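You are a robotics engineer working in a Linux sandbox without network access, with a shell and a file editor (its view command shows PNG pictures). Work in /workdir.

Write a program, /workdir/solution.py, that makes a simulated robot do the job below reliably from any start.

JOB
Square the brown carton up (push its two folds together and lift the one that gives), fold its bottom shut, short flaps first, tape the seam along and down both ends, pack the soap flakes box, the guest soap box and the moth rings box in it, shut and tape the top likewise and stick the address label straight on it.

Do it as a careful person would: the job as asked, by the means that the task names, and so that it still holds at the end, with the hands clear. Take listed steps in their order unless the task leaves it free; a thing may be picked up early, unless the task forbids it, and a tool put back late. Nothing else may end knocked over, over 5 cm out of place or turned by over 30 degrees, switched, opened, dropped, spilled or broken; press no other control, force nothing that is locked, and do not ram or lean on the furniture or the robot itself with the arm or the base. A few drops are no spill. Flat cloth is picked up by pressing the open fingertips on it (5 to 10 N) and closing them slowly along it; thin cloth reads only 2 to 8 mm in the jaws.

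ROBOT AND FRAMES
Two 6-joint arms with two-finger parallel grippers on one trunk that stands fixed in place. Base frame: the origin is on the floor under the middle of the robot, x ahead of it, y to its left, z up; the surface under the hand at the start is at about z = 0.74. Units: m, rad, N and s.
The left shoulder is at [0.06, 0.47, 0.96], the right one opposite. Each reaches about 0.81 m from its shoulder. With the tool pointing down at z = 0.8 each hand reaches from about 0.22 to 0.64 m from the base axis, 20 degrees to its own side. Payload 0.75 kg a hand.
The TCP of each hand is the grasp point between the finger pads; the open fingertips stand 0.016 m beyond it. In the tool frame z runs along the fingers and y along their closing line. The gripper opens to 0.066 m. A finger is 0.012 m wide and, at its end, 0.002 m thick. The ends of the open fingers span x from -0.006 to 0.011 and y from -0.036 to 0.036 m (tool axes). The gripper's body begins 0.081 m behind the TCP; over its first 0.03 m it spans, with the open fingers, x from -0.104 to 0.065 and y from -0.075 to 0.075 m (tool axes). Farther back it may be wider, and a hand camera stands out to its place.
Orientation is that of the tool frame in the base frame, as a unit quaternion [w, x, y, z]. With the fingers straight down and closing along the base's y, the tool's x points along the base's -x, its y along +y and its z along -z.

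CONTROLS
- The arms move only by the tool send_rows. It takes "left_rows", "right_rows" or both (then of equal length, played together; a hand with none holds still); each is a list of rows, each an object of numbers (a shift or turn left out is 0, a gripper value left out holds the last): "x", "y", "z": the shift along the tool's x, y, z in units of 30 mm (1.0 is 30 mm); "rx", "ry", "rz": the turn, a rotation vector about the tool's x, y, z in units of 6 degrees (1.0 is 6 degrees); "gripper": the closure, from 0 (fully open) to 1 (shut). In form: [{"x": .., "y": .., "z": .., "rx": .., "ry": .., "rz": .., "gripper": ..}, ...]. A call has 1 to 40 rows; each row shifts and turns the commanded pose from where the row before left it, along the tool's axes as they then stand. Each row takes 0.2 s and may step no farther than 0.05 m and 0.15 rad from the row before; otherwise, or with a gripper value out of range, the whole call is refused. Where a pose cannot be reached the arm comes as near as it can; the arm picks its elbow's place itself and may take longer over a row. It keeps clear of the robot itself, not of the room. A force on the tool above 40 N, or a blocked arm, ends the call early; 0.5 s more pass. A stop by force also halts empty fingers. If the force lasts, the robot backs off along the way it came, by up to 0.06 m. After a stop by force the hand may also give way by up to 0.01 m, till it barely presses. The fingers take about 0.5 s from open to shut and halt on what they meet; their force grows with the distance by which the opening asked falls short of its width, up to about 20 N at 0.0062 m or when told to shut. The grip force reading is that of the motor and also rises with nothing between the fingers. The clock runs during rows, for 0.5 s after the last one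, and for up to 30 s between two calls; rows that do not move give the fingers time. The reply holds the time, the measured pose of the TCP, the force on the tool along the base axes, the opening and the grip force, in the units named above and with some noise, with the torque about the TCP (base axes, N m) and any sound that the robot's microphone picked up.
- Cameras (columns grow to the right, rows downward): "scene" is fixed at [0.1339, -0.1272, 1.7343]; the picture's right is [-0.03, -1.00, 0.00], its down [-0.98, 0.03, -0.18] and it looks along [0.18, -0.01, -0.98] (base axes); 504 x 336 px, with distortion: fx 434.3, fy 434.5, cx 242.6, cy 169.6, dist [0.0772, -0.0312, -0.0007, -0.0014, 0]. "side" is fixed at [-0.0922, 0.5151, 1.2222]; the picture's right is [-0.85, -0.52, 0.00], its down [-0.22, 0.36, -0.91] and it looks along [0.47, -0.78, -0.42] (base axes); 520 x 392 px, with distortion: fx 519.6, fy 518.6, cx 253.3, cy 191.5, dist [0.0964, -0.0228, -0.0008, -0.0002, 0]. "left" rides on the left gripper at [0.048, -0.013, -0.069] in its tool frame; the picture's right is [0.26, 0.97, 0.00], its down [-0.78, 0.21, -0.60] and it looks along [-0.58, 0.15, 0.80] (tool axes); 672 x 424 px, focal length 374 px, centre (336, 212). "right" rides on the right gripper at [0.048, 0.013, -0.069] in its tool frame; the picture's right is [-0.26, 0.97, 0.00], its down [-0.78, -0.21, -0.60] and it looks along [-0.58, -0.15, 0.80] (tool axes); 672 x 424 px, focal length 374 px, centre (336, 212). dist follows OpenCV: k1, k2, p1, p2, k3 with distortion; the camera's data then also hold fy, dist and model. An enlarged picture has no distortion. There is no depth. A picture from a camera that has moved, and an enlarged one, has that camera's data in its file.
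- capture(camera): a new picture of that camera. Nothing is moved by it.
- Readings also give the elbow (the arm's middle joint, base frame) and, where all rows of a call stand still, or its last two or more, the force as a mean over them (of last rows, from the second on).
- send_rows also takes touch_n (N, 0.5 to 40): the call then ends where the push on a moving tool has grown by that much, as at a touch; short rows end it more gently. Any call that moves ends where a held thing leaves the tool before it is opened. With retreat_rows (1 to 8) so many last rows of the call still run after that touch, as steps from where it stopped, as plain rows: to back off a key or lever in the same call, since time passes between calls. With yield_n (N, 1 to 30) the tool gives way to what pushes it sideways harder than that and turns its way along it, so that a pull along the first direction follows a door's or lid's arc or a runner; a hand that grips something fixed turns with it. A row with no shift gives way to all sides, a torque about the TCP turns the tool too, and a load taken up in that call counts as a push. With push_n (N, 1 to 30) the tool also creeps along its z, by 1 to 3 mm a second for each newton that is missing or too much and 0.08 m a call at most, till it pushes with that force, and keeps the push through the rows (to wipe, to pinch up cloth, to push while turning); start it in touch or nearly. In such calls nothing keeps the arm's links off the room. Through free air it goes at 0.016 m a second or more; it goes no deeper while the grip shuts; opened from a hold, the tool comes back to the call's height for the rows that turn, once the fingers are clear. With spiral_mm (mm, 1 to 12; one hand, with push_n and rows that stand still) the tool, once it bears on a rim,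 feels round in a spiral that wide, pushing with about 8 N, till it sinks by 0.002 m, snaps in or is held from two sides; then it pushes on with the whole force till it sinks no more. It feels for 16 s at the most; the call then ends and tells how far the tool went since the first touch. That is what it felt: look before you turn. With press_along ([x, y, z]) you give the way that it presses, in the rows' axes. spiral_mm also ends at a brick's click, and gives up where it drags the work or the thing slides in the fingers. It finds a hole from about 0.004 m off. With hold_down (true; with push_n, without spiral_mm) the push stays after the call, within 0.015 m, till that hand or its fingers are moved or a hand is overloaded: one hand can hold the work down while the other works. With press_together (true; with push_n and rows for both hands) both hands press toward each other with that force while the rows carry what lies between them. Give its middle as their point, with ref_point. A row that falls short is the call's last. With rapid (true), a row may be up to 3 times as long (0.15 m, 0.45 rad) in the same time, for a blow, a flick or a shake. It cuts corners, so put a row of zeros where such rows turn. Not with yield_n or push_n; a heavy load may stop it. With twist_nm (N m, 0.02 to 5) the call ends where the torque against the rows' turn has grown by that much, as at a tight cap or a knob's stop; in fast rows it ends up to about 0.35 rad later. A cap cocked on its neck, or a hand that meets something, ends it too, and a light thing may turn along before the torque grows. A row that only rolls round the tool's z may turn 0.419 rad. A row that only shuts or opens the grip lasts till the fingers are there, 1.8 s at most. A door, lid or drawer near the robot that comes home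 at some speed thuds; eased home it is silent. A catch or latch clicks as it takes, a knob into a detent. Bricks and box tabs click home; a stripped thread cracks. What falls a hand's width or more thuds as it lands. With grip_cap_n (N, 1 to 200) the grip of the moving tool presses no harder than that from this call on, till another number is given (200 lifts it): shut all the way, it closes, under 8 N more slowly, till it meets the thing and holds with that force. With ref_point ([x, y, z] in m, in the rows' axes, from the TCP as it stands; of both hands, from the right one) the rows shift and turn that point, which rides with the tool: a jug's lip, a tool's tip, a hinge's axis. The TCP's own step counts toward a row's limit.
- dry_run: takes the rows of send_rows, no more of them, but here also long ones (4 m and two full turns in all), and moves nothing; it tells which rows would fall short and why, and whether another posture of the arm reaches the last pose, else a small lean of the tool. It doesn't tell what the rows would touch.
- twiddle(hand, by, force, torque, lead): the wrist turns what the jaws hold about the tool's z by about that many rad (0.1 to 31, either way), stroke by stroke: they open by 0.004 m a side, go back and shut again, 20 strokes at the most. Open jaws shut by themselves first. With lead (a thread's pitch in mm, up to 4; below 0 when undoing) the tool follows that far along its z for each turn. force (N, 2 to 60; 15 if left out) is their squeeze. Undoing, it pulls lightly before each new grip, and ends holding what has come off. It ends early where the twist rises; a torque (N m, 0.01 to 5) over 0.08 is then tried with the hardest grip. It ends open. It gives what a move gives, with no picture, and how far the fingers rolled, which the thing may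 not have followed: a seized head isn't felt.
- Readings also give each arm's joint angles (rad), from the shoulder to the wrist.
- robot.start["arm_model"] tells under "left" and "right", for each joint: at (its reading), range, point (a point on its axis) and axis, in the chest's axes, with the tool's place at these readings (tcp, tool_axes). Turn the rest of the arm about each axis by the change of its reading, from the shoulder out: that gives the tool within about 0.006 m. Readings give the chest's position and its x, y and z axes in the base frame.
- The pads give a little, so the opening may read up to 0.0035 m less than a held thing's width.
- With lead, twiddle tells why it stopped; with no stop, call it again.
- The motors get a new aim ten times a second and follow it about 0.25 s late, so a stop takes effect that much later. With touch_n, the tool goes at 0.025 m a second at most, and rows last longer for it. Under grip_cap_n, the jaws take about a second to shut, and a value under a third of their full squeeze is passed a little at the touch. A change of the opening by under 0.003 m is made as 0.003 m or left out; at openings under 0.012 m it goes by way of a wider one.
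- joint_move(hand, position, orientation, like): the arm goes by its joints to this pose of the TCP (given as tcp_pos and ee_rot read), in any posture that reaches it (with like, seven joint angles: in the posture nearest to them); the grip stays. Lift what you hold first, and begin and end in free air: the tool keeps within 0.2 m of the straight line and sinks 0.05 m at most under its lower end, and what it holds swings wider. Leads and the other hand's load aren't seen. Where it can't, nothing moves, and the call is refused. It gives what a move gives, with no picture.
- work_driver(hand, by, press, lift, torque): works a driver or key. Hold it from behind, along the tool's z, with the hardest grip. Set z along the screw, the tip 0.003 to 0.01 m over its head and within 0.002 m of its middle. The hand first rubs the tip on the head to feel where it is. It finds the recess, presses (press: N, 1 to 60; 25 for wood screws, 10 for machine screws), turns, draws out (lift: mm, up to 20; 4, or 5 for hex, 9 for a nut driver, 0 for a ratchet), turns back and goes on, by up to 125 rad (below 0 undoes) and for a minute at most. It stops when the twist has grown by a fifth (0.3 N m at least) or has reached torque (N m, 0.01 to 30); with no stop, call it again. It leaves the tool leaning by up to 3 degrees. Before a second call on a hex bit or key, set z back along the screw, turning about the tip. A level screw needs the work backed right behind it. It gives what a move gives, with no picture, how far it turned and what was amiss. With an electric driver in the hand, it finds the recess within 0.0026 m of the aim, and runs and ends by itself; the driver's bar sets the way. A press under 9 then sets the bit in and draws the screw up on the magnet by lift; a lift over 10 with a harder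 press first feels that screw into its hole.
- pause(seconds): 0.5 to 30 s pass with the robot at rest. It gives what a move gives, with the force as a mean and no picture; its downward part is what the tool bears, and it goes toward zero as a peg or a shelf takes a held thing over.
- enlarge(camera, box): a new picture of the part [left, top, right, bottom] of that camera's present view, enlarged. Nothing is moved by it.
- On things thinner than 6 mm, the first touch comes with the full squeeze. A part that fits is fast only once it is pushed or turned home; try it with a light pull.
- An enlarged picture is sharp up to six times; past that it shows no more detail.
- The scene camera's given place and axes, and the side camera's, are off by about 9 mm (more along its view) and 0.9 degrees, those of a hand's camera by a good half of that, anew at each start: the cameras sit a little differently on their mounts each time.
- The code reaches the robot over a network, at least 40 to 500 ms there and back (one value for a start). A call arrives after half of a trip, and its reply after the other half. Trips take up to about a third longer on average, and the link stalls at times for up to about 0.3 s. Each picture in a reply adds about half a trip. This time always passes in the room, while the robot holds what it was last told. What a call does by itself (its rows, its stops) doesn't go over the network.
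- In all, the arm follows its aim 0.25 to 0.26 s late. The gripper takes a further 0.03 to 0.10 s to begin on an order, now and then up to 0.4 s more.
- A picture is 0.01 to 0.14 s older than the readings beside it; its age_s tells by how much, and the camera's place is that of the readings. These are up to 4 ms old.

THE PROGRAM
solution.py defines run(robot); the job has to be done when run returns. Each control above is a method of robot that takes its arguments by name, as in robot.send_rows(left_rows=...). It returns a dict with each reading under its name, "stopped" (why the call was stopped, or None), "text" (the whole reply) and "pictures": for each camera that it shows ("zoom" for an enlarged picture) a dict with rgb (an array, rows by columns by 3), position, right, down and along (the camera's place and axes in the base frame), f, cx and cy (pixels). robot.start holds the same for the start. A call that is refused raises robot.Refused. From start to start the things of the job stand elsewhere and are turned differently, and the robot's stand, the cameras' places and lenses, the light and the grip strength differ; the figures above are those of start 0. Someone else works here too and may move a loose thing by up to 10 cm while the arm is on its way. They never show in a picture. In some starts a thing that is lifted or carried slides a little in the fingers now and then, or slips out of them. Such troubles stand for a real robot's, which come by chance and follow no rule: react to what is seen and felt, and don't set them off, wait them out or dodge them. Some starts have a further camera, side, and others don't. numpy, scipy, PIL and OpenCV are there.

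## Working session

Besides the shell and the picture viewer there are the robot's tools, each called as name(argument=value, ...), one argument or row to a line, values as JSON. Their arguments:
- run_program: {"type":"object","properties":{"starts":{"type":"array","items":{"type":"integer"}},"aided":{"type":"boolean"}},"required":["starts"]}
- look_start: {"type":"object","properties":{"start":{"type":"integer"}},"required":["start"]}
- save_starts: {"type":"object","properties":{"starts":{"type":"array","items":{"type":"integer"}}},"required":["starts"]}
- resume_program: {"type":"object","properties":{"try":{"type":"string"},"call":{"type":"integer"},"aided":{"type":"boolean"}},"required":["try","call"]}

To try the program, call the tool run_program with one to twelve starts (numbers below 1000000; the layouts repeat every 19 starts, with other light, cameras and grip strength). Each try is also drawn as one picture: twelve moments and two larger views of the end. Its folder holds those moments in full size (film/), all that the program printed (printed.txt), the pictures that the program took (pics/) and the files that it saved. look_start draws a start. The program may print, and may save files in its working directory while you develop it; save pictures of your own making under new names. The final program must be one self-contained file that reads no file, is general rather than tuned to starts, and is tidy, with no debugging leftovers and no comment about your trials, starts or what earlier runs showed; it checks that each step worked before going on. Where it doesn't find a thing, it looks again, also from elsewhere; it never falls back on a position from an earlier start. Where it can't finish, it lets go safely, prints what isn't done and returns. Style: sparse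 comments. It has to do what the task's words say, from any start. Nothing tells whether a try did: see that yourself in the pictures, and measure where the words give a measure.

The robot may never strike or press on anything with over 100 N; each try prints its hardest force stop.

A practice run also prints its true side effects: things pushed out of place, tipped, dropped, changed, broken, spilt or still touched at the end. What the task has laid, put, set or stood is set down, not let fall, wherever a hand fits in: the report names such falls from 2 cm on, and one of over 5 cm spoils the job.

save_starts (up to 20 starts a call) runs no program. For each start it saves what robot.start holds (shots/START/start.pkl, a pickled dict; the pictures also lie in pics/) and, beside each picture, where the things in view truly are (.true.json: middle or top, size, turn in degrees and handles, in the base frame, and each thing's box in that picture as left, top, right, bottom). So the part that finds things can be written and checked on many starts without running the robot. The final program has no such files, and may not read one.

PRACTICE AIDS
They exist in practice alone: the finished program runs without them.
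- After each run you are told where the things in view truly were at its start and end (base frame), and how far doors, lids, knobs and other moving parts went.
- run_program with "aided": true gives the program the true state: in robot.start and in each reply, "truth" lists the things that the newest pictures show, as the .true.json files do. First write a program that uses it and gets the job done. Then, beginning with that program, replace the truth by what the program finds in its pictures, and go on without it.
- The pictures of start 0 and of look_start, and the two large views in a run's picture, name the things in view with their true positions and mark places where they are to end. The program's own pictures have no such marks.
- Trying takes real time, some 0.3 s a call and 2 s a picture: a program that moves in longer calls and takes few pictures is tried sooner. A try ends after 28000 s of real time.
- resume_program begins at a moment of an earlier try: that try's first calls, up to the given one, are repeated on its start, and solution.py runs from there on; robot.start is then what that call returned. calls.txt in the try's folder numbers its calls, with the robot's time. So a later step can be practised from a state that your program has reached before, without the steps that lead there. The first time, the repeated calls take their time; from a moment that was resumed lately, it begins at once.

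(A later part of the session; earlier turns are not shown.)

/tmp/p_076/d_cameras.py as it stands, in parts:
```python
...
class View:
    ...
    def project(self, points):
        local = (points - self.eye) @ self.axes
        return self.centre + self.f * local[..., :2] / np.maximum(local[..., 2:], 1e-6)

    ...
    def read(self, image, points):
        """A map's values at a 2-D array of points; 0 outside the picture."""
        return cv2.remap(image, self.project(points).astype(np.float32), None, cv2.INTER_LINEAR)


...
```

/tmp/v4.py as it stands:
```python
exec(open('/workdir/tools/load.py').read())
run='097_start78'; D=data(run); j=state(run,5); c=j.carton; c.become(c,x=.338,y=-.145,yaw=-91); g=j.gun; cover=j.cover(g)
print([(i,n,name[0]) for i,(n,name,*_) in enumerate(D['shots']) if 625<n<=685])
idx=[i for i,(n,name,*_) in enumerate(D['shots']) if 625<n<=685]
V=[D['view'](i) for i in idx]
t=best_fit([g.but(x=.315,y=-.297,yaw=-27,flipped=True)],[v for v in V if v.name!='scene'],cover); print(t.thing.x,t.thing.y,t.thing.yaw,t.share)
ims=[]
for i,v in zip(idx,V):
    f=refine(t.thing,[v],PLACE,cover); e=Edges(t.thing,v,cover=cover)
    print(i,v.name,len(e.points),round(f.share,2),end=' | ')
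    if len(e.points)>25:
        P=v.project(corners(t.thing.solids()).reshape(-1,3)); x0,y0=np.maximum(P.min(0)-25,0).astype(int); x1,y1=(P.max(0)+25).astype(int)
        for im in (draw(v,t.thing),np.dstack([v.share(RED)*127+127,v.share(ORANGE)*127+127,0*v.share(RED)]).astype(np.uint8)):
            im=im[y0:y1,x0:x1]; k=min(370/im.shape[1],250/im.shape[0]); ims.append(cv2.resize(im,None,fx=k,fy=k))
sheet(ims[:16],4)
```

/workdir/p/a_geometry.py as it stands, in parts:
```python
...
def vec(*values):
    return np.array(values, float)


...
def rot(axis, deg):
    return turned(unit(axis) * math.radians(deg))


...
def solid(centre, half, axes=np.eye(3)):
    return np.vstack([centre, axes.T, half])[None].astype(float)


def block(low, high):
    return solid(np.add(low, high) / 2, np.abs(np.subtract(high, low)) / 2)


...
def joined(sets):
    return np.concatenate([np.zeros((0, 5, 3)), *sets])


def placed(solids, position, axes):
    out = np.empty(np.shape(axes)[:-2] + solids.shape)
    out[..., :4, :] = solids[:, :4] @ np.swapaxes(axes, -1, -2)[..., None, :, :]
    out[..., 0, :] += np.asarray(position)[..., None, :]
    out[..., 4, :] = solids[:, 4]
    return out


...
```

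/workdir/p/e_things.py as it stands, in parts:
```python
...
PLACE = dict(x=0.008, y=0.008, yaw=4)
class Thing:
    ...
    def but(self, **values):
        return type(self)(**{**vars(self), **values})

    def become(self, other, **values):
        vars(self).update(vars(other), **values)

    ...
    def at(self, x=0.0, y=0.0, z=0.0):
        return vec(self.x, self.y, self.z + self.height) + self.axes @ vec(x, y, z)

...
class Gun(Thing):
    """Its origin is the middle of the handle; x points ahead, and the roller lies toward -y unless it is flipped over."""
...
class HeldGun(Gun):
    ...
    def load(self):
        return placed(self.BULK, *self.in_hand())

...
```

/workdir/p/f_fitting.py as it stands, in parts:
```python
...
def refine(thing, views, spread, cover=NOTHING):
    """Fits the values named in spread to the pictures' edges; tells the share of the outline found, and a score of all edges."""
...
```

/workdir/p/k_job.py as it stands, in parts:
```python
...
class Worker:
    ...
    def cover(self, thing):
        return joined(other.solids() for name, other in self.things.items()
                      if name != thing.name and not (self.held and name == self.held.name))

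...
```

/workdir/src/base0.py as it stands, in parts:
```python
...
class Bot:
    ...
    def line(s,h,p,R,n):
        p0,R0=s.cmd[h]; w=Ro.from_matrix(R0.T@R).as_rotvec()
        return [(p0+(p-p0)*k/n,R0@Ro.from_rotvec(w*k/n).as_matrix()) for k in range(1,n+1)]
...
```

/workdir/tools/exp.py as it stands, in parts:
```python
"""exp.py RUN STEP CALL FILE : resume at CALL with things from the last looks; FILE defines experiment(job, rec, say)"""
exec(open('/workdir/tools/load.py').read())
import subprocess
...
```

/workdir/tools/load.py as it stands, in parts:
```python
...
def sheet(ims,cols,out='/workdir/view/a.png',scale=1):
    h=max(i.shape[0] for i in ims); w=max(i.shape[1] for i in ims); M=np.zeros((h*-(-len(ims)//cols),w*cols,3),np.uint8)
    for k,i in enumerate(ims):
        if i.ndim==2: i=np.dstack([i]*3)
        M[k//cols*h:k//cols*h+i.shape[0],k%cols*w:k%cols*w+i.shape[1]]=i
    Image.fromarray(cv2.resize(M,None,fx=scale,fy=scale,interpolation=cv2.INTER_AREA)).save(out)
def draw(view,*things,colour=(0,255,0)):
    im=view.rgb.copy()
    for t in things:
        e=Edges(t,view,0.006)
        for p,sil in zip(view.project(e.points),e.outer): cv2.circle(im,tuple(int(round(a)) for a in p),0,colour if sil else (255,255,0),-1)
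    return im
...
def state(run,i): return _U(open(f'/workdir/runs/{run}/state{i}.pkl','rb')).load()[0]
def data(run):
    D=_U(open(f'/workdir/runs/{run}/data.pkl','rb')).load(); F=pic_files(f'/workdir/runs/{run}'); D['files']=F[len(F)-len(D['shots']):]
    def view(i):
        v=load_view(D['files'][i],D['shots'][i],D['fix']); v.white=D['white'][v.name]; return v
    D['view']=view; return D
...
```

```bash
cd /workdir && cat p/c_arms.py && sed -n 1,113p p/h_planning.py
```

```text
# ---------------------------------------------------------------- moving the arms

STICTION = vec(3.4, 15, 7.5, 4, 5, 4) * 1e-3
NOTHING = joined([])


def sag(q):
    return vec(0, -0.012 - 0.057 * (0.06 * math.cos(q[1]) + 0.3 * math.sin(q[1])), -0.006, 0, 0, 0)


def eased(path):
    """Slows the end of a joint path so that the arm does not overshoot."""
    return np.vstack([path[:-1], path[-2] + np.outer([0.62, 0.88, 1], path[-1] - path[-2])])


class Arms:
    """Drives the arms in true joint angles, which are the read ones plus a calibrated offset."""

    def __init__(self, robot):
        self.robot, self.last = robot, robot.start
        self.offset = {hand: np.zeros(6) for hand in HANDS}
        self.width = {hand: self.last[hand + '_width'] for hand in HANDS}
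        self.load = {hand: NOTHING for hand in HANDS}
        self.sent, self.aim, self.drag, self.bias, self.unsure = {}, {}, {}, {}, {}
        self.heard = ''
        for hand in HANDS:
            self.resync(hand)

    def call(self, name, **arguments):
        self.last = getattr(self.robot, name)(**arguments)
        self.heard += ''.join(line for line in self.last['text'].splitlines() if line.startswith('heard'))
        if self.last['stopped']:
            for hand in HANDS:
                if name == 'pause' or hand + '_rows' in arguments or hand == arguments.get('hand'):
                    self.resync(hand)
            return False
        return True

    def pause(self):
        return self.call('pause', seconds=0.5)

    def read_pose(self, hand):
        w, x, y, z = self.last[hand + '_ee_rot']
        return np.array(self.last[hand + '_tcp_pos']), Rotation.from_quat([x, y, z, w]).as_matrix()

    def read_joints(self, hand):
        coarse = np.delete(self.last[hand + '_joint angles'], 2)
        fine = nearest_posture(hand, [self.read_pose(hand)], coarse)
        return fine[0] if fine is not None and np.abs(fine[0] - coarse).max() < 0.012 else coarse

    def joints(self, hand):
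        return self.read_joints(hand) + self.offset[hand]

    def pose(self, hand):
        return forward(hand, self.joints(hand))

    def goal(self, hand):
        return forward(hand, self.aim[hand])

    def lag(self, hand, point):
        """How far a point that rides with the tool is from where it is aimed."""
        (p, R), (P, Q) = self.pose(hand), self.goal(hand)
        return p - P + (R - Q) @ point

    def opening(self, hand):
        return self.last[hand + '_width']

    def force(self, hand):
        return np.array(self.last[hand + '_wrist_force'])

    def tool_shape(self, hand, width=None):
        return joined([hand_shape(hand, max(self.width[hand], self.opening(hand)) if width is None else width),
                       self.load[hand]])

    def shape(self, hand):
        return arm_shape(hand, self.joints(hand), self.tool_shape(hand))

    def resync(self, hand):
        self.sent[hand], self.aim[hand] = self.read_pose(hand), self.joints(hand)
        self.drag[hand], self.bias[hand], self.unsure[hand] = np.zeros(6), np.zeros(6), True

    def command(self, hand, q):
        """The pose to ask for so that the joints come to rest at q, despite weight and friction."""
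        self.drag[hand] = np.clip(self.drag[hand] + (q - self.aim[hand]) / 0.003, -1, 1)
        self.aim[hand] = q
        return q - self.offset[hand] + sag(q) + STICTION * self.drag[hand] + self.bias[hand]

    def swing(self, hand, q):
        """One move by the joints; it also fixes what the commanded pose is."""
        asked = self.command(hand, q)
        self.sent[hand], self.unsure[hand] = forward(hand, asked), False
        x, y, z, w = Rotation.from_matrix(self.sent[hand][1]).as_quat().tolist()
        try:
            return self.call('joint_move', hand=hand, position=self.sent[hand][0].tolist(), orientation=[w, x, y, z],
                             like=np.insert(asked, 2, 0).tolist())
        except self.robot.Refused:
            self.resync(hand)
            return False

    def follow(self, paths, widths=(), **options):
        """Plays joint paths of equal length, a row for each entry. False if the robot stopped early."""
        self.width.update(widths)
        rows = {hand: [] for hand in paths}
        for entry in zip(*paths.values()):
            poses = {hand: forward(hand, self.command(hand, q)) for hand, q in zip(paths, entry)}
            n = max(steps_between(self.sent[hand], poses[hand], 0.049, 0.147) for hand in paths)
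            for hand in paths:
                for p, R in blend(self.sent[hand], poses[hand], np.arange(1, n + 1) / n):
                    p0, R0 = self.sent[hand]
                    values = [*(p - p0) @ R0 / 0.03, *np.degrees(turn_of(R0.T @ R)) / 6]
                    row = dict(zip(('x', 'y', 'z', 'rx', 'ry', 'rz'), map(float, values)))
                    if hand in widths:
                        row['gripper'] = float(np.clip(1 - widths[hand] / OPEN, 0, 1))
                    rows[hand].append(row)
                    self.sent[hand] = p0 + R0 @ vec(*values[:3]) * 0.03, R0 @ turned(np.radians(values[3:]) * 6)
        return self.play(rows, **options)

    def play(self, rows, **options):
        """A row that falls short ends its call; if it does so by little, the other rows still follow."""
        done, missed = 0, 0.0
        while done < max(map(len, rows.values())):
            if not self.call('send_rows', **{hand + '_rows': part[done:done + 40] for hand, part in rows.items()}, **options):
                return False
            short = re.search(r': row (\d+) .*short by ([\d.]+) m and ([\d.]+) rad', self.last['text'])
            if 'out of reach' in self.last['text']:
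                missed += float(short[2]) + 0.07 * float(short[3]) if short else 1
                self.unsure.update(dict.fromkeys(rows, True))
            if missed > 0.02:
                for hand in rows:
                    self.resync(hand)
                return False
            done += int(short[1]) if short else 40
        return True

    def grip(self, hand, width, **options):
        return self.follow({hand: [self.aim[hand]]}, {hand: width}, **options)

    def trace(self, tracks, step, turn=0.12):
        """Joint paths from the present aim through pose lists."""
        n = max(map(len, tracks.values()))
        dense = fill({hand: [self.goal(hand), *track, *track[-1:] * (n - len(track))]
                      for hand, track in tracks.items()}, step, turn)
        paths = {hand: nearest_posture(hand, poses, self.aim[hand]) for hand, poses in dense.items()}
        for hand, q in paths.items():
            if q is None or joint_room(q[1:] - self.offset[hand]) < -0.03:
                raise Trouble(f'the {hand} hand cannot reach where it has to go')
        return paths

    def move(self, tracks, step, turn):
        return self.follow({hand: eased(q)[1:] for hand, q in self.trace(tracks, step, turn).items()})

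    def relax(self):
        self.bias = {hand: np.zeros(6) for hand in HANDS}

    def correct(self, hand, free):
        """Leans the command against a load, so that the fingertips keep their aim across a direction."""
        error = -self.lag(hand, 0.016 * Z)
        twist = np.r_[error - free * (error @ free), turn_of(self.goal(hand)[1] @ self.pose(hand)[1].T)]
        self.bias[hand] = self.bias[hand] + 0.8 * np.linalg.lstsq(jacobian(hand, self.joints(hand)), twist, 1e-2)[0]


class Room:
    """Known obstacles, and collision-free joint paths among them."""

    def __init__(self, arms):
        self.arms = arms
        self.things = {'table': (block((-0.2, -2, 0.5), (2, 2, TABLE)), 0.02), 'platform': (PLATFORM, 0.025),
                       'behind': (block((-0.6, -0.3, 0.8), (0.0, 0.3, 2)), 0.02)}
        self.random = np.random.default_rng(0)

    def put(self, name, solids, margin=0.025):
        self.things[name] = solids, margin

    def obstacles(self, without=()):
        kept = [thing for name, thing in self.things.items() if name not in without]
        return joined(solids for solids, _ in kept), np.concatenate([[m] * len(solids) for solids, m in kept])

    def clearance(self, hand, q, tool_shape, obstacles):
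        """Gaps between an arm's parts, but the upper arm, and obstacles along a joint path."""
        shape = arm_shape(hand, q, tool_shape)
        own = gaps(shape[:, ARM_PARTS + 1:], np.concatenate([shape[:, :3], np.broadcast_to(self.base(hand), (len(q), 1, 5, 3))], 1))
        return gaps(shape[:, 1:], obstacles), own.min((1, 2))

    @staticmethod
    def base(hand):
        return solid(SHOULDER[hand] - 0.04 * Z, (0.075, 0.075, 0.1))

    def route(self, hand, goal):
        """Corner points of a path from the present aim to a goal, by a two-way random tree."""
        arms, start = self.arms, self.arms.aim[hand]
        tool, other = arms.tool_shape(hand), arms.shape(OTHER[hand])
        solids, margins = self.obstacles()
        solids, margins = joined([solids, other]), np.r_[np.maximum(margins, 0.022), [0.04] * len(other)]
        at_ends, own_at_ends = self.clearance(hand, np.array([start, goal]), tool, solids)
        low, high = LOW + arms.offset[hand] + 0.06, HIGH + arms.offset[hand] - 0.06

        def length(a, b):
            return norm((a - b) * LEVER)

        def free_share(a, b):
            q = np.linspace(a, b, 2 + int(length(a, b) / 0.015))
            for first in range(1, len(q), 12):
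                part = q[first:first + 12]
                gap, own = self.clearance(hand, part, tool, solids)
                need = margins
                for end, there in zip((start, goal), at_ends):
                    need = np.minimum(need, there - 0.003 + 0.1 * length(part, end)[:, None, None])
                blocked = (gap < need).any((1, 2)) | (own < min(0.01, own_at_ends.min() - 0.003))
                if blocked.any():
                    return (first + blocked.argmax() - 1) / (len(q) - 1)
            return 1

        def free(a, b):
            return free_share(a, b) == 1

        def grow(tree, target):
            nearest = min(tree, key=lambda path: length(path[-1], target))
            share = free_share(nearest[-1], target)
            if share > 0:
                tree.append(nearest + [target if share == 1 else nearest[-1] + (target - nearest[-1]) * share * 0.7])
                return tree[-1]

        trees, path = ([[start]], [[goal]]), [start, goal] if free(start, goal) else None
        for i in range(1500):
            if path:
                break
            tree, spread = trees[i % 2], self.random.uniform(0.03, 0.15 + 0.0003 * i)
            centre = start + (goal - start) * self.random.uniform() if i % 4 < 2 else tree[self.random.integers(len(tree))][-1]
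            sample = centre + self.random.normal(0, spread, 6) / np.maximum(LEVER, 0.3)
            one = grow(tree, np.clip(sample, low, high))
            two = one and grow(trees[1 - i % 2], one[-1])
            if two and length(one[-1], two[-1]) < 1e-9:
                path = (one + two[-2::-1])[::1 - 2 * (i % 2)]
        if not path:
            raise Trouble(f'no free way for the {hand} hand')
        for _ in range(25 if len(path) > 2 else 0):
            i, j = np.sort(self.random.integers(len(path) - 1, size=2))
            a, b = (path[k] + (path[k + 1] - path[k]) * self.random.uniform() for k in (i, j))
            if i < j and free(a, b):
                path[i + 1:j + 1] = [a, b]
        for i in range(len(path) - 2, 0, -1):
            if free(path[i - 1], path[i + 1]):
                del path[i]
        return path

    def travel(self, hand, goal):
        """Moves a hand through free air; the wrist's singularity is crossed by a joint move."""
        arms = self.arms
        arms.bias[hand] = np.zeros(6)
        if arms.unsure[hand]:
            arms.swing(hand, arms.joints(hand))
        corners_, path = self.route(hand, goal), [arms.aim[hand]]
        for a, b in zip(corners_, corners_[1:]):
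            n = max(norm((a - b) * LEVER) / 0.05, np.abs(a - b).max() / 0.13)
            path += list(eased(np.linspace(a, b, 2 + int(n)))[1:])
        path = np.array(path)
        singular = np.abs(path[:, 4] - arms.offset[hand][4]) < 0.15
        awkward = singular[1:] | singular[:-1]
        for by_joints, group in itertools.groupby(range(1, len(path)), key=lambda i: awkward[i - 1]):
            part = path[list(group)]
            stops = part[::-8][::-1]
            if not (all(arms.swing(hand, q) for q in stops) if by_joints else arms.follow({hand: part})):
                raise Trouble(f'the {hand} hand was stopped on its way')
        if np.abs(arms.joints(hand) - goal).max() > 0.1 and not arms.swing(hand, goal):
            raise Trouble(f'the {hand} hand did not arrive')

    def slack(self, hand, q, tool, without=()):
        """How much room a joint path has to spare, in metres: to obstacles and, scaled, to joint limits."""
        solids, margins = self.obstacles((*without, 'table', 'platform'))
        read = q - self.arms.offset[hand]
        gap, own = self.clearance(hand, q, tool, solids)
        platform = gaps(arm_shape(hand, read, tool[:BODY_PARTS + FINGER_PARTS])[:, 2:], PLATFORM).min()
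        table = corners(arm_shape(hand, q, tool[:BODY_PARTS]))[..., 2].min() - TABLE
        return min((gap - margins + 0.015).min(), own.min(), 1.5 * (platform - 0.0055), table, spare_reach(read))

    def spare(self, solids, without=()):
        others, margins = self.obstacles((*without, 'table'))
        return (gaps(solids[None], others) - margins + 0.015).min()


# ---------------------------------------------------------------- choosing variants and places

Choice = collections.namedtuple('Choice', 'thing slack needs cost')


def rate(room, stroke, floor=-1.0):
    """Gives a stroke its roomiest variant and joint path, and tells its slack; anything below the floor is as bad."""
    hand, tool, best = stroke.hand, stroke.tool(), floor
    stroke.path = None
    for rank, variant in enumerate(stroke.make.variants):
        cap = stroke.enough * (1 - stroke.make.cost * rank)
        if best >= cap:
            break
        phases = stroke.phases(variant)
        poses, cap = [pose for phase in phases.values() for pose in phase], min(cap, stroke.kept_apart(phases))
        for q in postures(hand, fill({hand: poses}, 0.04, 0.3)[hand]):
            q -= 2 * np.pi * np.round((q.max(0) + q.min(0)) / (4 * np.pi))
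            if min(cap, spare_reach(q - room.arms.offset[hand])) > best:
                slack = min(cap, room.slack(hand, thinned(q), tool, stroke.touches())) - 0.0001 * (q[0, 4] < 0)
                if slack > best:
                    best, stroke.variant, stroke.path = slack, variant, q
    stroke.slack = best
    return best


def thinned(q, spacing=0.025):
    way = np.r_[0, np.cumsum(norm(np.diff(q, axis=0) * LEVER))]
    return q[np.r_[np.unique(way // spacing, return_index=True)[1], -1]]


def rate_all(room, needs, floor=-1.0, order=None):
    """The least slack among needs: strokes, solids that the carton sweeps, or plain numbers."""
    least, order = ENOUGH, order or list(range(len(needs)))
    for i in list(order):
        need = needs[i]
        least = min(least, rate(room, need, floor) if isinstance(need, Stroke) else
                    room.spare(need, ('carton',)) if isinstance(need, np.ndarray) else need)
        if least <= floor:
            order.insert(0, order.pop(order.index(i)))
            break
    return least


def best_of(room, options, needs, found=None):
    """The best of (cost, option) pairs by the slack of what each needs, less its cost."""
    best, orders = found or Choice(None, -1.0, [], 0), {}
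    for cost, option in sorted(options, key=lambda pair: pair[0]):
        if ENOUGH - 0.003 - cost <= best.slack - best.cost:
            break
        wanted, floor = needs(option), best.slack - best.cost + cost
        slack = rate_all(room, wanted, floor, orders.setdefault(len(wanted), list(range(len(wanted)))))
        if slack > floor + 1e-9:
            best = Choice(option, slack, wanted, cost)
    if best.thing is None:
        raise Trouble('no place within reach')
    return best


def best_place(room, wish, needs, turning=1):
    """Searches around a wished place, from coarse to fine."""
    def around(centre, xs, ys, turns):
        for dx, dy, turn in itertools.product(xs, ys, np.unique(turning * turns)):
            thing = centre.but(x=centre.x + dx, y=centre.y + dy, yaw=centre.yaw + turn)
            yield 0.04 * norm(thing.at() - wish.at()) + 0.0002 * abs(thing.yaw - wish.yaw), thing
    best = best_of(room, around(wish, sweep(-0.048, 0.072, 0.024), sweep(-0.105, 0.105, 0.035), vec(0, -12, 12)), needs)
    for size in (1, 1, 0.5):
        best = best_of(room, around(best.thing, *(size * vec(0, -step, step) for step in (0.01, 0.016, 6))), needs, best)
    return best


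def on_table(room, carton):
    return corners(carton.solids()[::3])[..., 0].min() - room.near_edge - 0.008


def needs_to_square(room, c):
    square = c.but(wall=90)
    return [on_table(room, c), joined([c.solids(), square.solids(), c.but(wall=45).solids()]),
            Stroke(brace, 'left', square), Stroke(lift_fold, 'right', c), Stroke(stop_fold, 'left', c)]


def needs_to_shut(room, c):
    return [on_table(room, c), c.solids(), *(Stroke(make, 'left', c) for make in (pinch_long, hold_short, hold_long)),
            *(Stroke(make, 'right', c) for make in (span_shorts, push_long))]


def needs_to_pack(room, c):
    boxes = [Box(name=name, size=size, x=0.35, y=0.3, yaw=-90) for name, (size, _) in BOXES.items()]
    return [c.flaps(-58, -58).solids(), *(Stroke(pack_box, 'left', box, c) for box in boxes), *needs_to_shut(room, c.flaps(-26, -23)),
            *(Stroke(make, hand, c) for make in (spread_long, spread_short) for hand in HANDS)]


def needs_to_tape(room, c):
    held = HeldGun(z=0.016)
    return [on_table(room, c), c.solids(), Stroke(tape_right, 'right', c, held), Stroke(tape_left, 'right', c, held),
            Stroke(hold_edge, 'left', c), Stroke(hold_end, 'left', c)]


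def clamping(start, via, end, turn):
    return [Stroke(carry, hand, start, via, end, turn) for hand in HANDS]


def needs_to_carry(start, via, end, turn):
    return [carry_sweep(start, via, end, turn), *clamping(start, via, end, turn)]


def needs_to_shift(room, make, hands, start, end):
    """For one of the ways to move the carton without turning it over."""
    if make is carry:
        return needs_to_carry(start, start, end, 0)
    spare = [room.spare(c.solids(), ('carton', 'platform')) for c in sliding(start, end)]
    return [min(spare[2:]) - min(spare[0] - 0.008, 0.006), *(Stroke(make, hand, start, end) for hand in hands)]
```

```bash
cd /workdir && export OMP_NUM_THREADS=1 && python /tmp/v4.py 2>&1 | tail -4 | cut -c1-900; grep -n "DROPPED\|SEEK\|NOTE" runs/09[6-9]*/log.txt | cut -c1-260 | head -40
```

```text
[(142, 627, 's'), (143, 632, 's'), (144, 633, 'r'), (145, 637, 's'), (146, 638, 's'), (147, 639, 's'), (148, 640, 's'), (149, 643, 's'), (150, 644, 'r'), (151, 647, 'l'), (152, 648, 'r'), (153, 651, 'l'), (154, 652, 'r'), (155, 656, 's'), (156, 657, 's'), (157, 658, 's'), (158, 659, 's'), (159, 662, 's'), (160, 663, 'r'), (161, 667, 'l'), (162, 668, 'r'), (163, 673, 'l'), (164, 674, 'r'), (165, 678, 's'), (166, 679, 's'), (167, 680, 's'), (168, 681, 's'), (169, 684, 's'), (170, 685, 'r')]
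0.3113161971473987 -0.29167181972693573 -23.268298858296614 0.4633333333333333
142 scene 63 0.62 | 143 scene 63 0.61 | 144 right 100 0.54 | 145 scene 0 0.0 | 146 scene 0 0.0 | 147 scene 48 0.55 | 148 scene 15 0.5 | 149 scene 63 0.62 | 150 right 101 0.49 | 151 left 0 0.0 | 152 right 101 0.52 | 153 left 0 0.0 | 154 right 102 0.5 | 155 scene 0 0.0 | 156 scene 0 0.0 | 157 scene 48 0.52 | 158 scene 15 0.58 | 159 scene 63 0.62 | 160 right 101 0.51 | 161 left 48 0.41 | 162 right 0 0.0 | 163 left 49 0.34 | 164 right 69 0.17 | 165 scene 0 0.0 | 166 scene 0 0.0 | 167 scene 48 0.54 | 168 scene 15 0.58 | 169 scene 63 0.66 | 170 right 101 0.52 | 
runs/096_start78/log.txt:28:344 NOTE to hold_end DROPPED at [0.3529, -0.4781, 1.2044] []
runs/096_start78/log.txt:30:344 NOTE to hold_end Try 1 of 6: the right hand was stopped on its way.
runs/096_start78/log.txt:54:385 NOTE tow_gun.press Try 2 of 6: a hand was stopped.
runs/096_start78/log.txt:78:425 NOTE tow_gun.press Try 3 of 6: a hand was stopped.
runs/096_start78/log.txt:102:465 NOTE tow_gun.press Try 4 of 6: a hand was stopped.
runs/096_start78/log.txt:126:505 NOTE tow_gun.press Try 5 of 6: a hand was stopped.
runs/096_start78/log.txt:150:545 NOTE tow_gun.press Try 6 of 6: a hand was stopped.
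runs/097_start78/log.txt:25:339 NOTE to show_gun DROPPED at [0.3465, -0.4151, 1.2418] []
runs/097_start78/log.txt:28:339 NOTE to show_gun Try 1 of 6: the right hand was stopped on its way.
runs/097_start78/log.txt:63:408 SEEK tape gun 335,-240,-46.7  | T [0.371, -0.328, 0.767] -22.0 t176
runs/097_start78/log.txt:83:442 NOTE to tow_gun Try 2 of 6: the tape gun is not to be seen.
runs/097_start78/log.txt:120:512 SEEK tape gun 335,-240,-46.7  | T [0.371, -0.328, 0.767] -22.0 t176
runs/097_start78/log.txt:121:512 NOTE to watch Try 3 of 6: the tape gun is lost.
runs/097_start78/log.txt:156:580 SEEK tape gun 335,-240,-46.7  | T [0.371, -0.328, 0.767] -22.0 t176
runs/097_start78/log.txt:157:580 NOTE to watch Try 4 of 6: the tape gun is lost.
runs/097_start78/log.txt:211:685 SEEK tape gun 355,-494,-12.3  | T [0.388, -0.346, 0.767] -27.0 t176
runs/097_start78/log.txt:212:685 NOTE to watch Try 5 of 6: the tape gun is lost.
runs/097_start78/log.txt:242:750 SEEK tape gun 355,-494,-12.3  | T [0.388, -0.346, 0.767] -27.0 t176
runs/097_start78/log.txt:243:750 NOTE to watch Try 6 of 6: the tape gun is lost.
runs/098_start78/log.txt:66:390 NOTE tape_left.top DROPPED at [0.3364, -0.1493, 1.1628] [([0.336, -0.097, 1.076], 89.0, 90)]
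runs/098_start78/log.txt:67:390 NOTE tape_left.top Try 1 of 6: a hand was stopped.
runs/099_start78/log.txt:38:356 NOTE tape_right.near DROPPED at [0.324, -0.3637, 1.218] []
runs/099_start78/log.txt:39:356 NOTE tape_right.near Try 1 of 6: a hand was stopped.
runs/099_start78/log.txt:51:383 SEEK tape gun 202,-380,-83.6  | T [0.231, -0.464, 0.769] -83.0 t0
runs/099_start78/log.txt:72:414 NOTE tow_gun.press Try 2 of 6: a hand was stopped.
runs/099_start78/log.txt:96:454 NOTE tow_gun.press Try 3 of 6: a hand was stopped.
runs/099_start78/log.txt:120:494 NOTE tow_gun.press Try 4 of 6: a hand was stopped.
runs/099_start78/log.txt:144:534 NOTE tow_gun.press Try 5 of 6: a hand was stopped.
runs/099_start78/log.txt:168:574 NOTE tow_gun.press Try 6 of 6: a hand was stopped.
```

View /workdir/view/a.png

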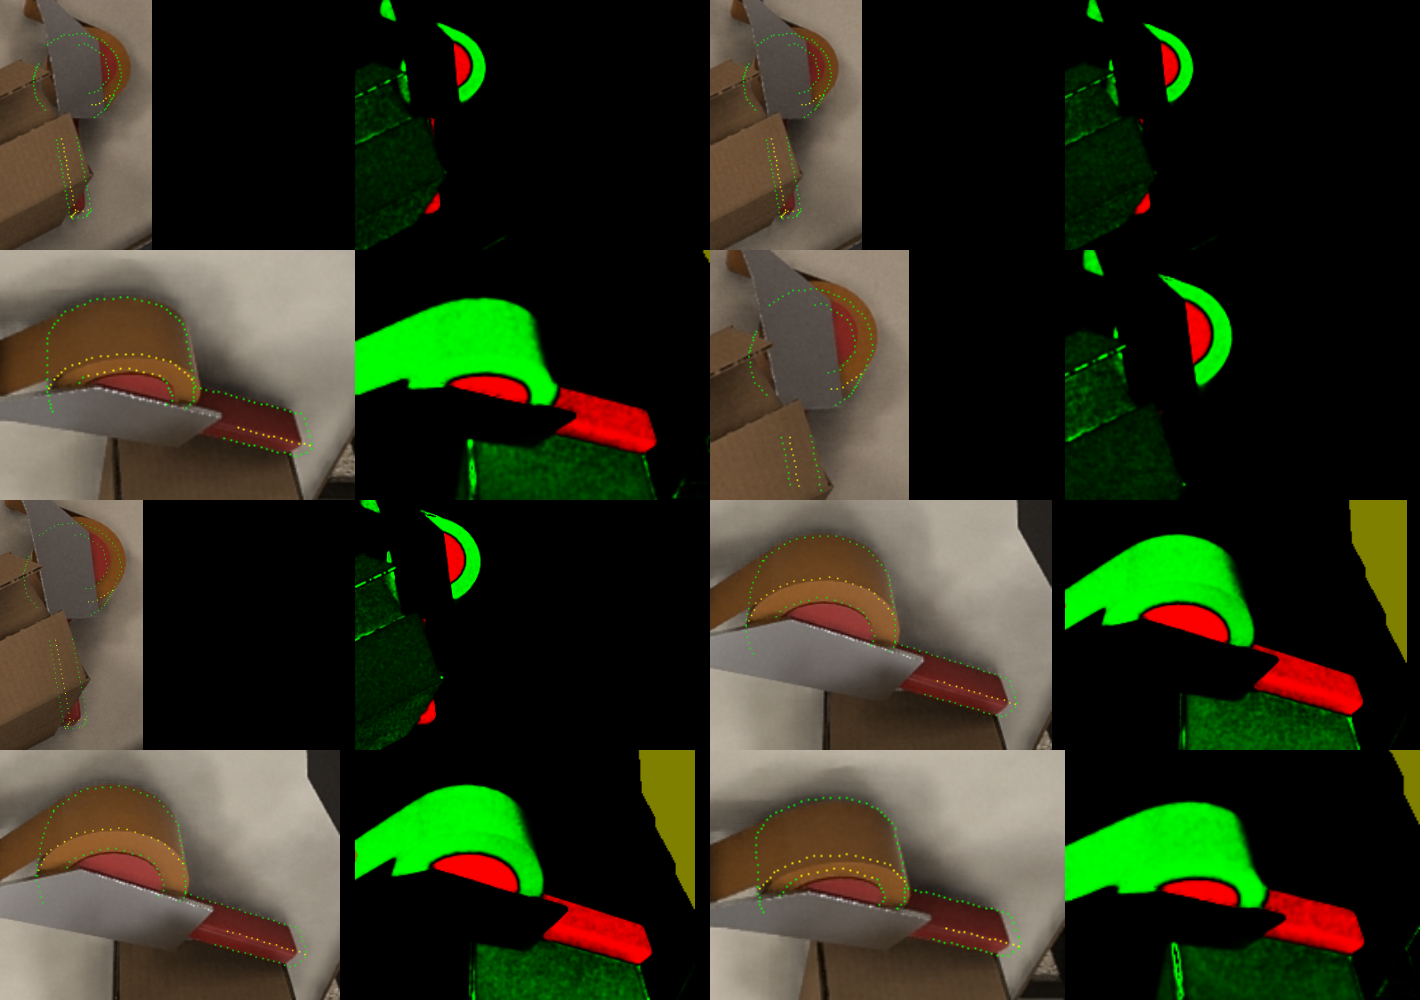

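```bash
cd /workdir && export OMP_NUM_THREADS=1 && cat > /tmp/v5.py <<'E'
exec(open('/workdir/tools/load.py').read())
run='097_start78'; D=data(run); j=state(run,5); c=j.carton; c.become(c,x=.338,y=-.145,yaw=-91); g=j.gun; cover=j.cover(g)
V=[D['view'](i) for i in (169,170,152,160,161)]
G=g.but(x=.315,y=-.305,yaw=-27,flipped=True)
for sp in (PLACE,dict(PLACE,z=.006)):
    f=refine(G,V,sp,cover); f=refine(f.thing,V,sp,cover); t=f.thing; print(t.x,t.y,t.z,g.z,t.yaw,f.share)
# rectified top view at plate height in gun frame
v=V[0]; xs=np.arange(-.09,.27,.0005); ys=np.arange(.07,-.11,-.0005)
P=np.array([[t.at(x,y,.027) for x in xs] for y in ys]); px=v.project(P.reshape(-1,3)).reshape(len(ys),len(xs),2).astype(np.float32)
im=cv2.remap(v.rgb,px[...,0],px[...,1],cv2.INTER_CUBIC)
for x in np.arange(-.08,.27,.02): cv2.line(im,(int((x+.09)/.0005),0),(int((x+.09)/.0005),6),(0,255,0),1); cv2.putText(im,'%d'%round(x*1000),(int((x+.09)/.0005)-10,18),0,.35,(0,255,0))
for y in np.arange(-.1,.07,.02): cv2.line(im,(0,int((.07-y)/.0005)),(6,int((.07-y)/.0005)),(0,255,0),1); cv2.putText(im,'%d'%round(y*1000),(8,int((.07-y)/.0005)+4),0,.35,(0,255,0))
sheet([im,draw(V[1],t),draw(V[2],t),draw(V[0],t)],2)
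E
python /tmp/v5.py 2>&1 | tail -4 | cut -c1-300
```

```text
0.3126646007268887 -0.2924100852345351 0.7405561346462319 0.7405561346462319 -23.89446790650173 0.48942598187311176
0.3112826453421076 -0.2958126741520309 0.7452049206919843 0.7405561346462319 -22.898606958693602 0.528023598820059
```

View /workdir/view/a.png

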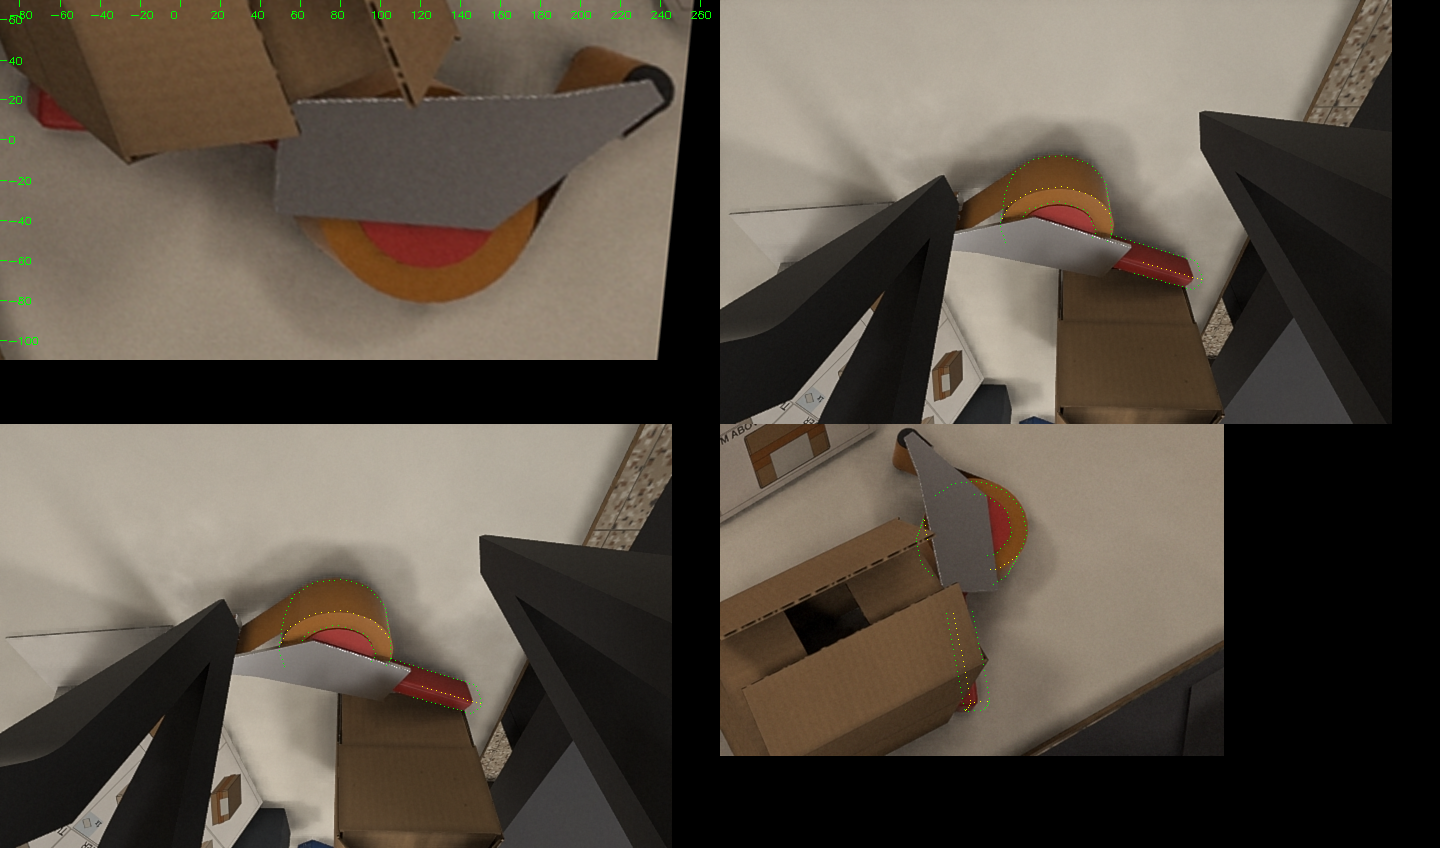

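```bash
cd /workdir && export OMP_NUM_THREADS=1 && cat > /tmp/v6.py <<'E'
exec(open('/workdir/tools/load.py').read())
run='097_start78'; D=data(run); j=state(run,5); c=j.carton; c.become(c,x=.338,y=-.145,yaw=-91); g=j.gun; cover=j.cover(g)
V=[D['view'](i) for i in (169,170,152,160,161)]
class G2(Gun):
    nod=bank=0.
    def shape(s): return placed(placed(Gun.shape(s),-Gun.ROLL*[1,-1,1],np.eye(3)),Gun.ROLL*[1,-1,1],rot(Y,s.nod)@rot(X,s.bank))
    def screen(s):
        return placed(joined([block((0.045,-0.043,0.026),(0.17,0.026,0.03)),solid(vec(.19,.002,.028),(.05,.025,.002),rot(Z,30)),solid(vec(.195,-.015,0),(.045,.002,.025),rot(Z,55))]),s.at(),s.axes)
G=G2(**vars(g.but(x=.315,y=-.305,yaw=-27,flipped=True)))
for sp in (PLACE,dict(PLACE,z=.004,nod=3),dict(PLACE,z=.004,nod=3,bank=3)):
    f=refine(G,V,sp,cover); f=refine(f.thing,V,sp,cover); t=f.thing; print(t.x,t.y,t.z,g.z,t.yaw,t.nod,t.bank,f.share)
sheet([draw(V[i],t) for i in (1,2,0,4)],2)
E
python /tmp/v6.py 2>&1 | tail -4 | cut -c1-300; grep -h -o "T \[[^]]*\] [-0-9.]* t17[0-9]" runs/*/log.txt | sort | uniq -c | sort -rn | head
```

```text
0.31833873118261463 -0.29497791436041537 0.7405561346462319 0.7405561346462319 -25.955260562087425 0.0 0.0 0.5882352941176471
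0.3168993613021593 -0.2912923064857923 0.7456415069312177 0.7405561346462319 -26.032677998838412 -3.3236492096348105 0.0 0.7984189723320159
0.3168583606917639 -0.2912722716612886 0.7451868490719145 0.7405561346462319 -26.137108564833515 -3.036074179844659 -0.974597762494622 0.7786561264822134
      7 T [0.371, -0.328, 0.767] -22.0 t176
      5 T [0.554, -0.067, 0.767] -101.0 t176
      4 T [0.381, -0.424, 0.767] 138.0 t176
      2 T [0.388, -0.346, 0.767] -27.0 t176
```

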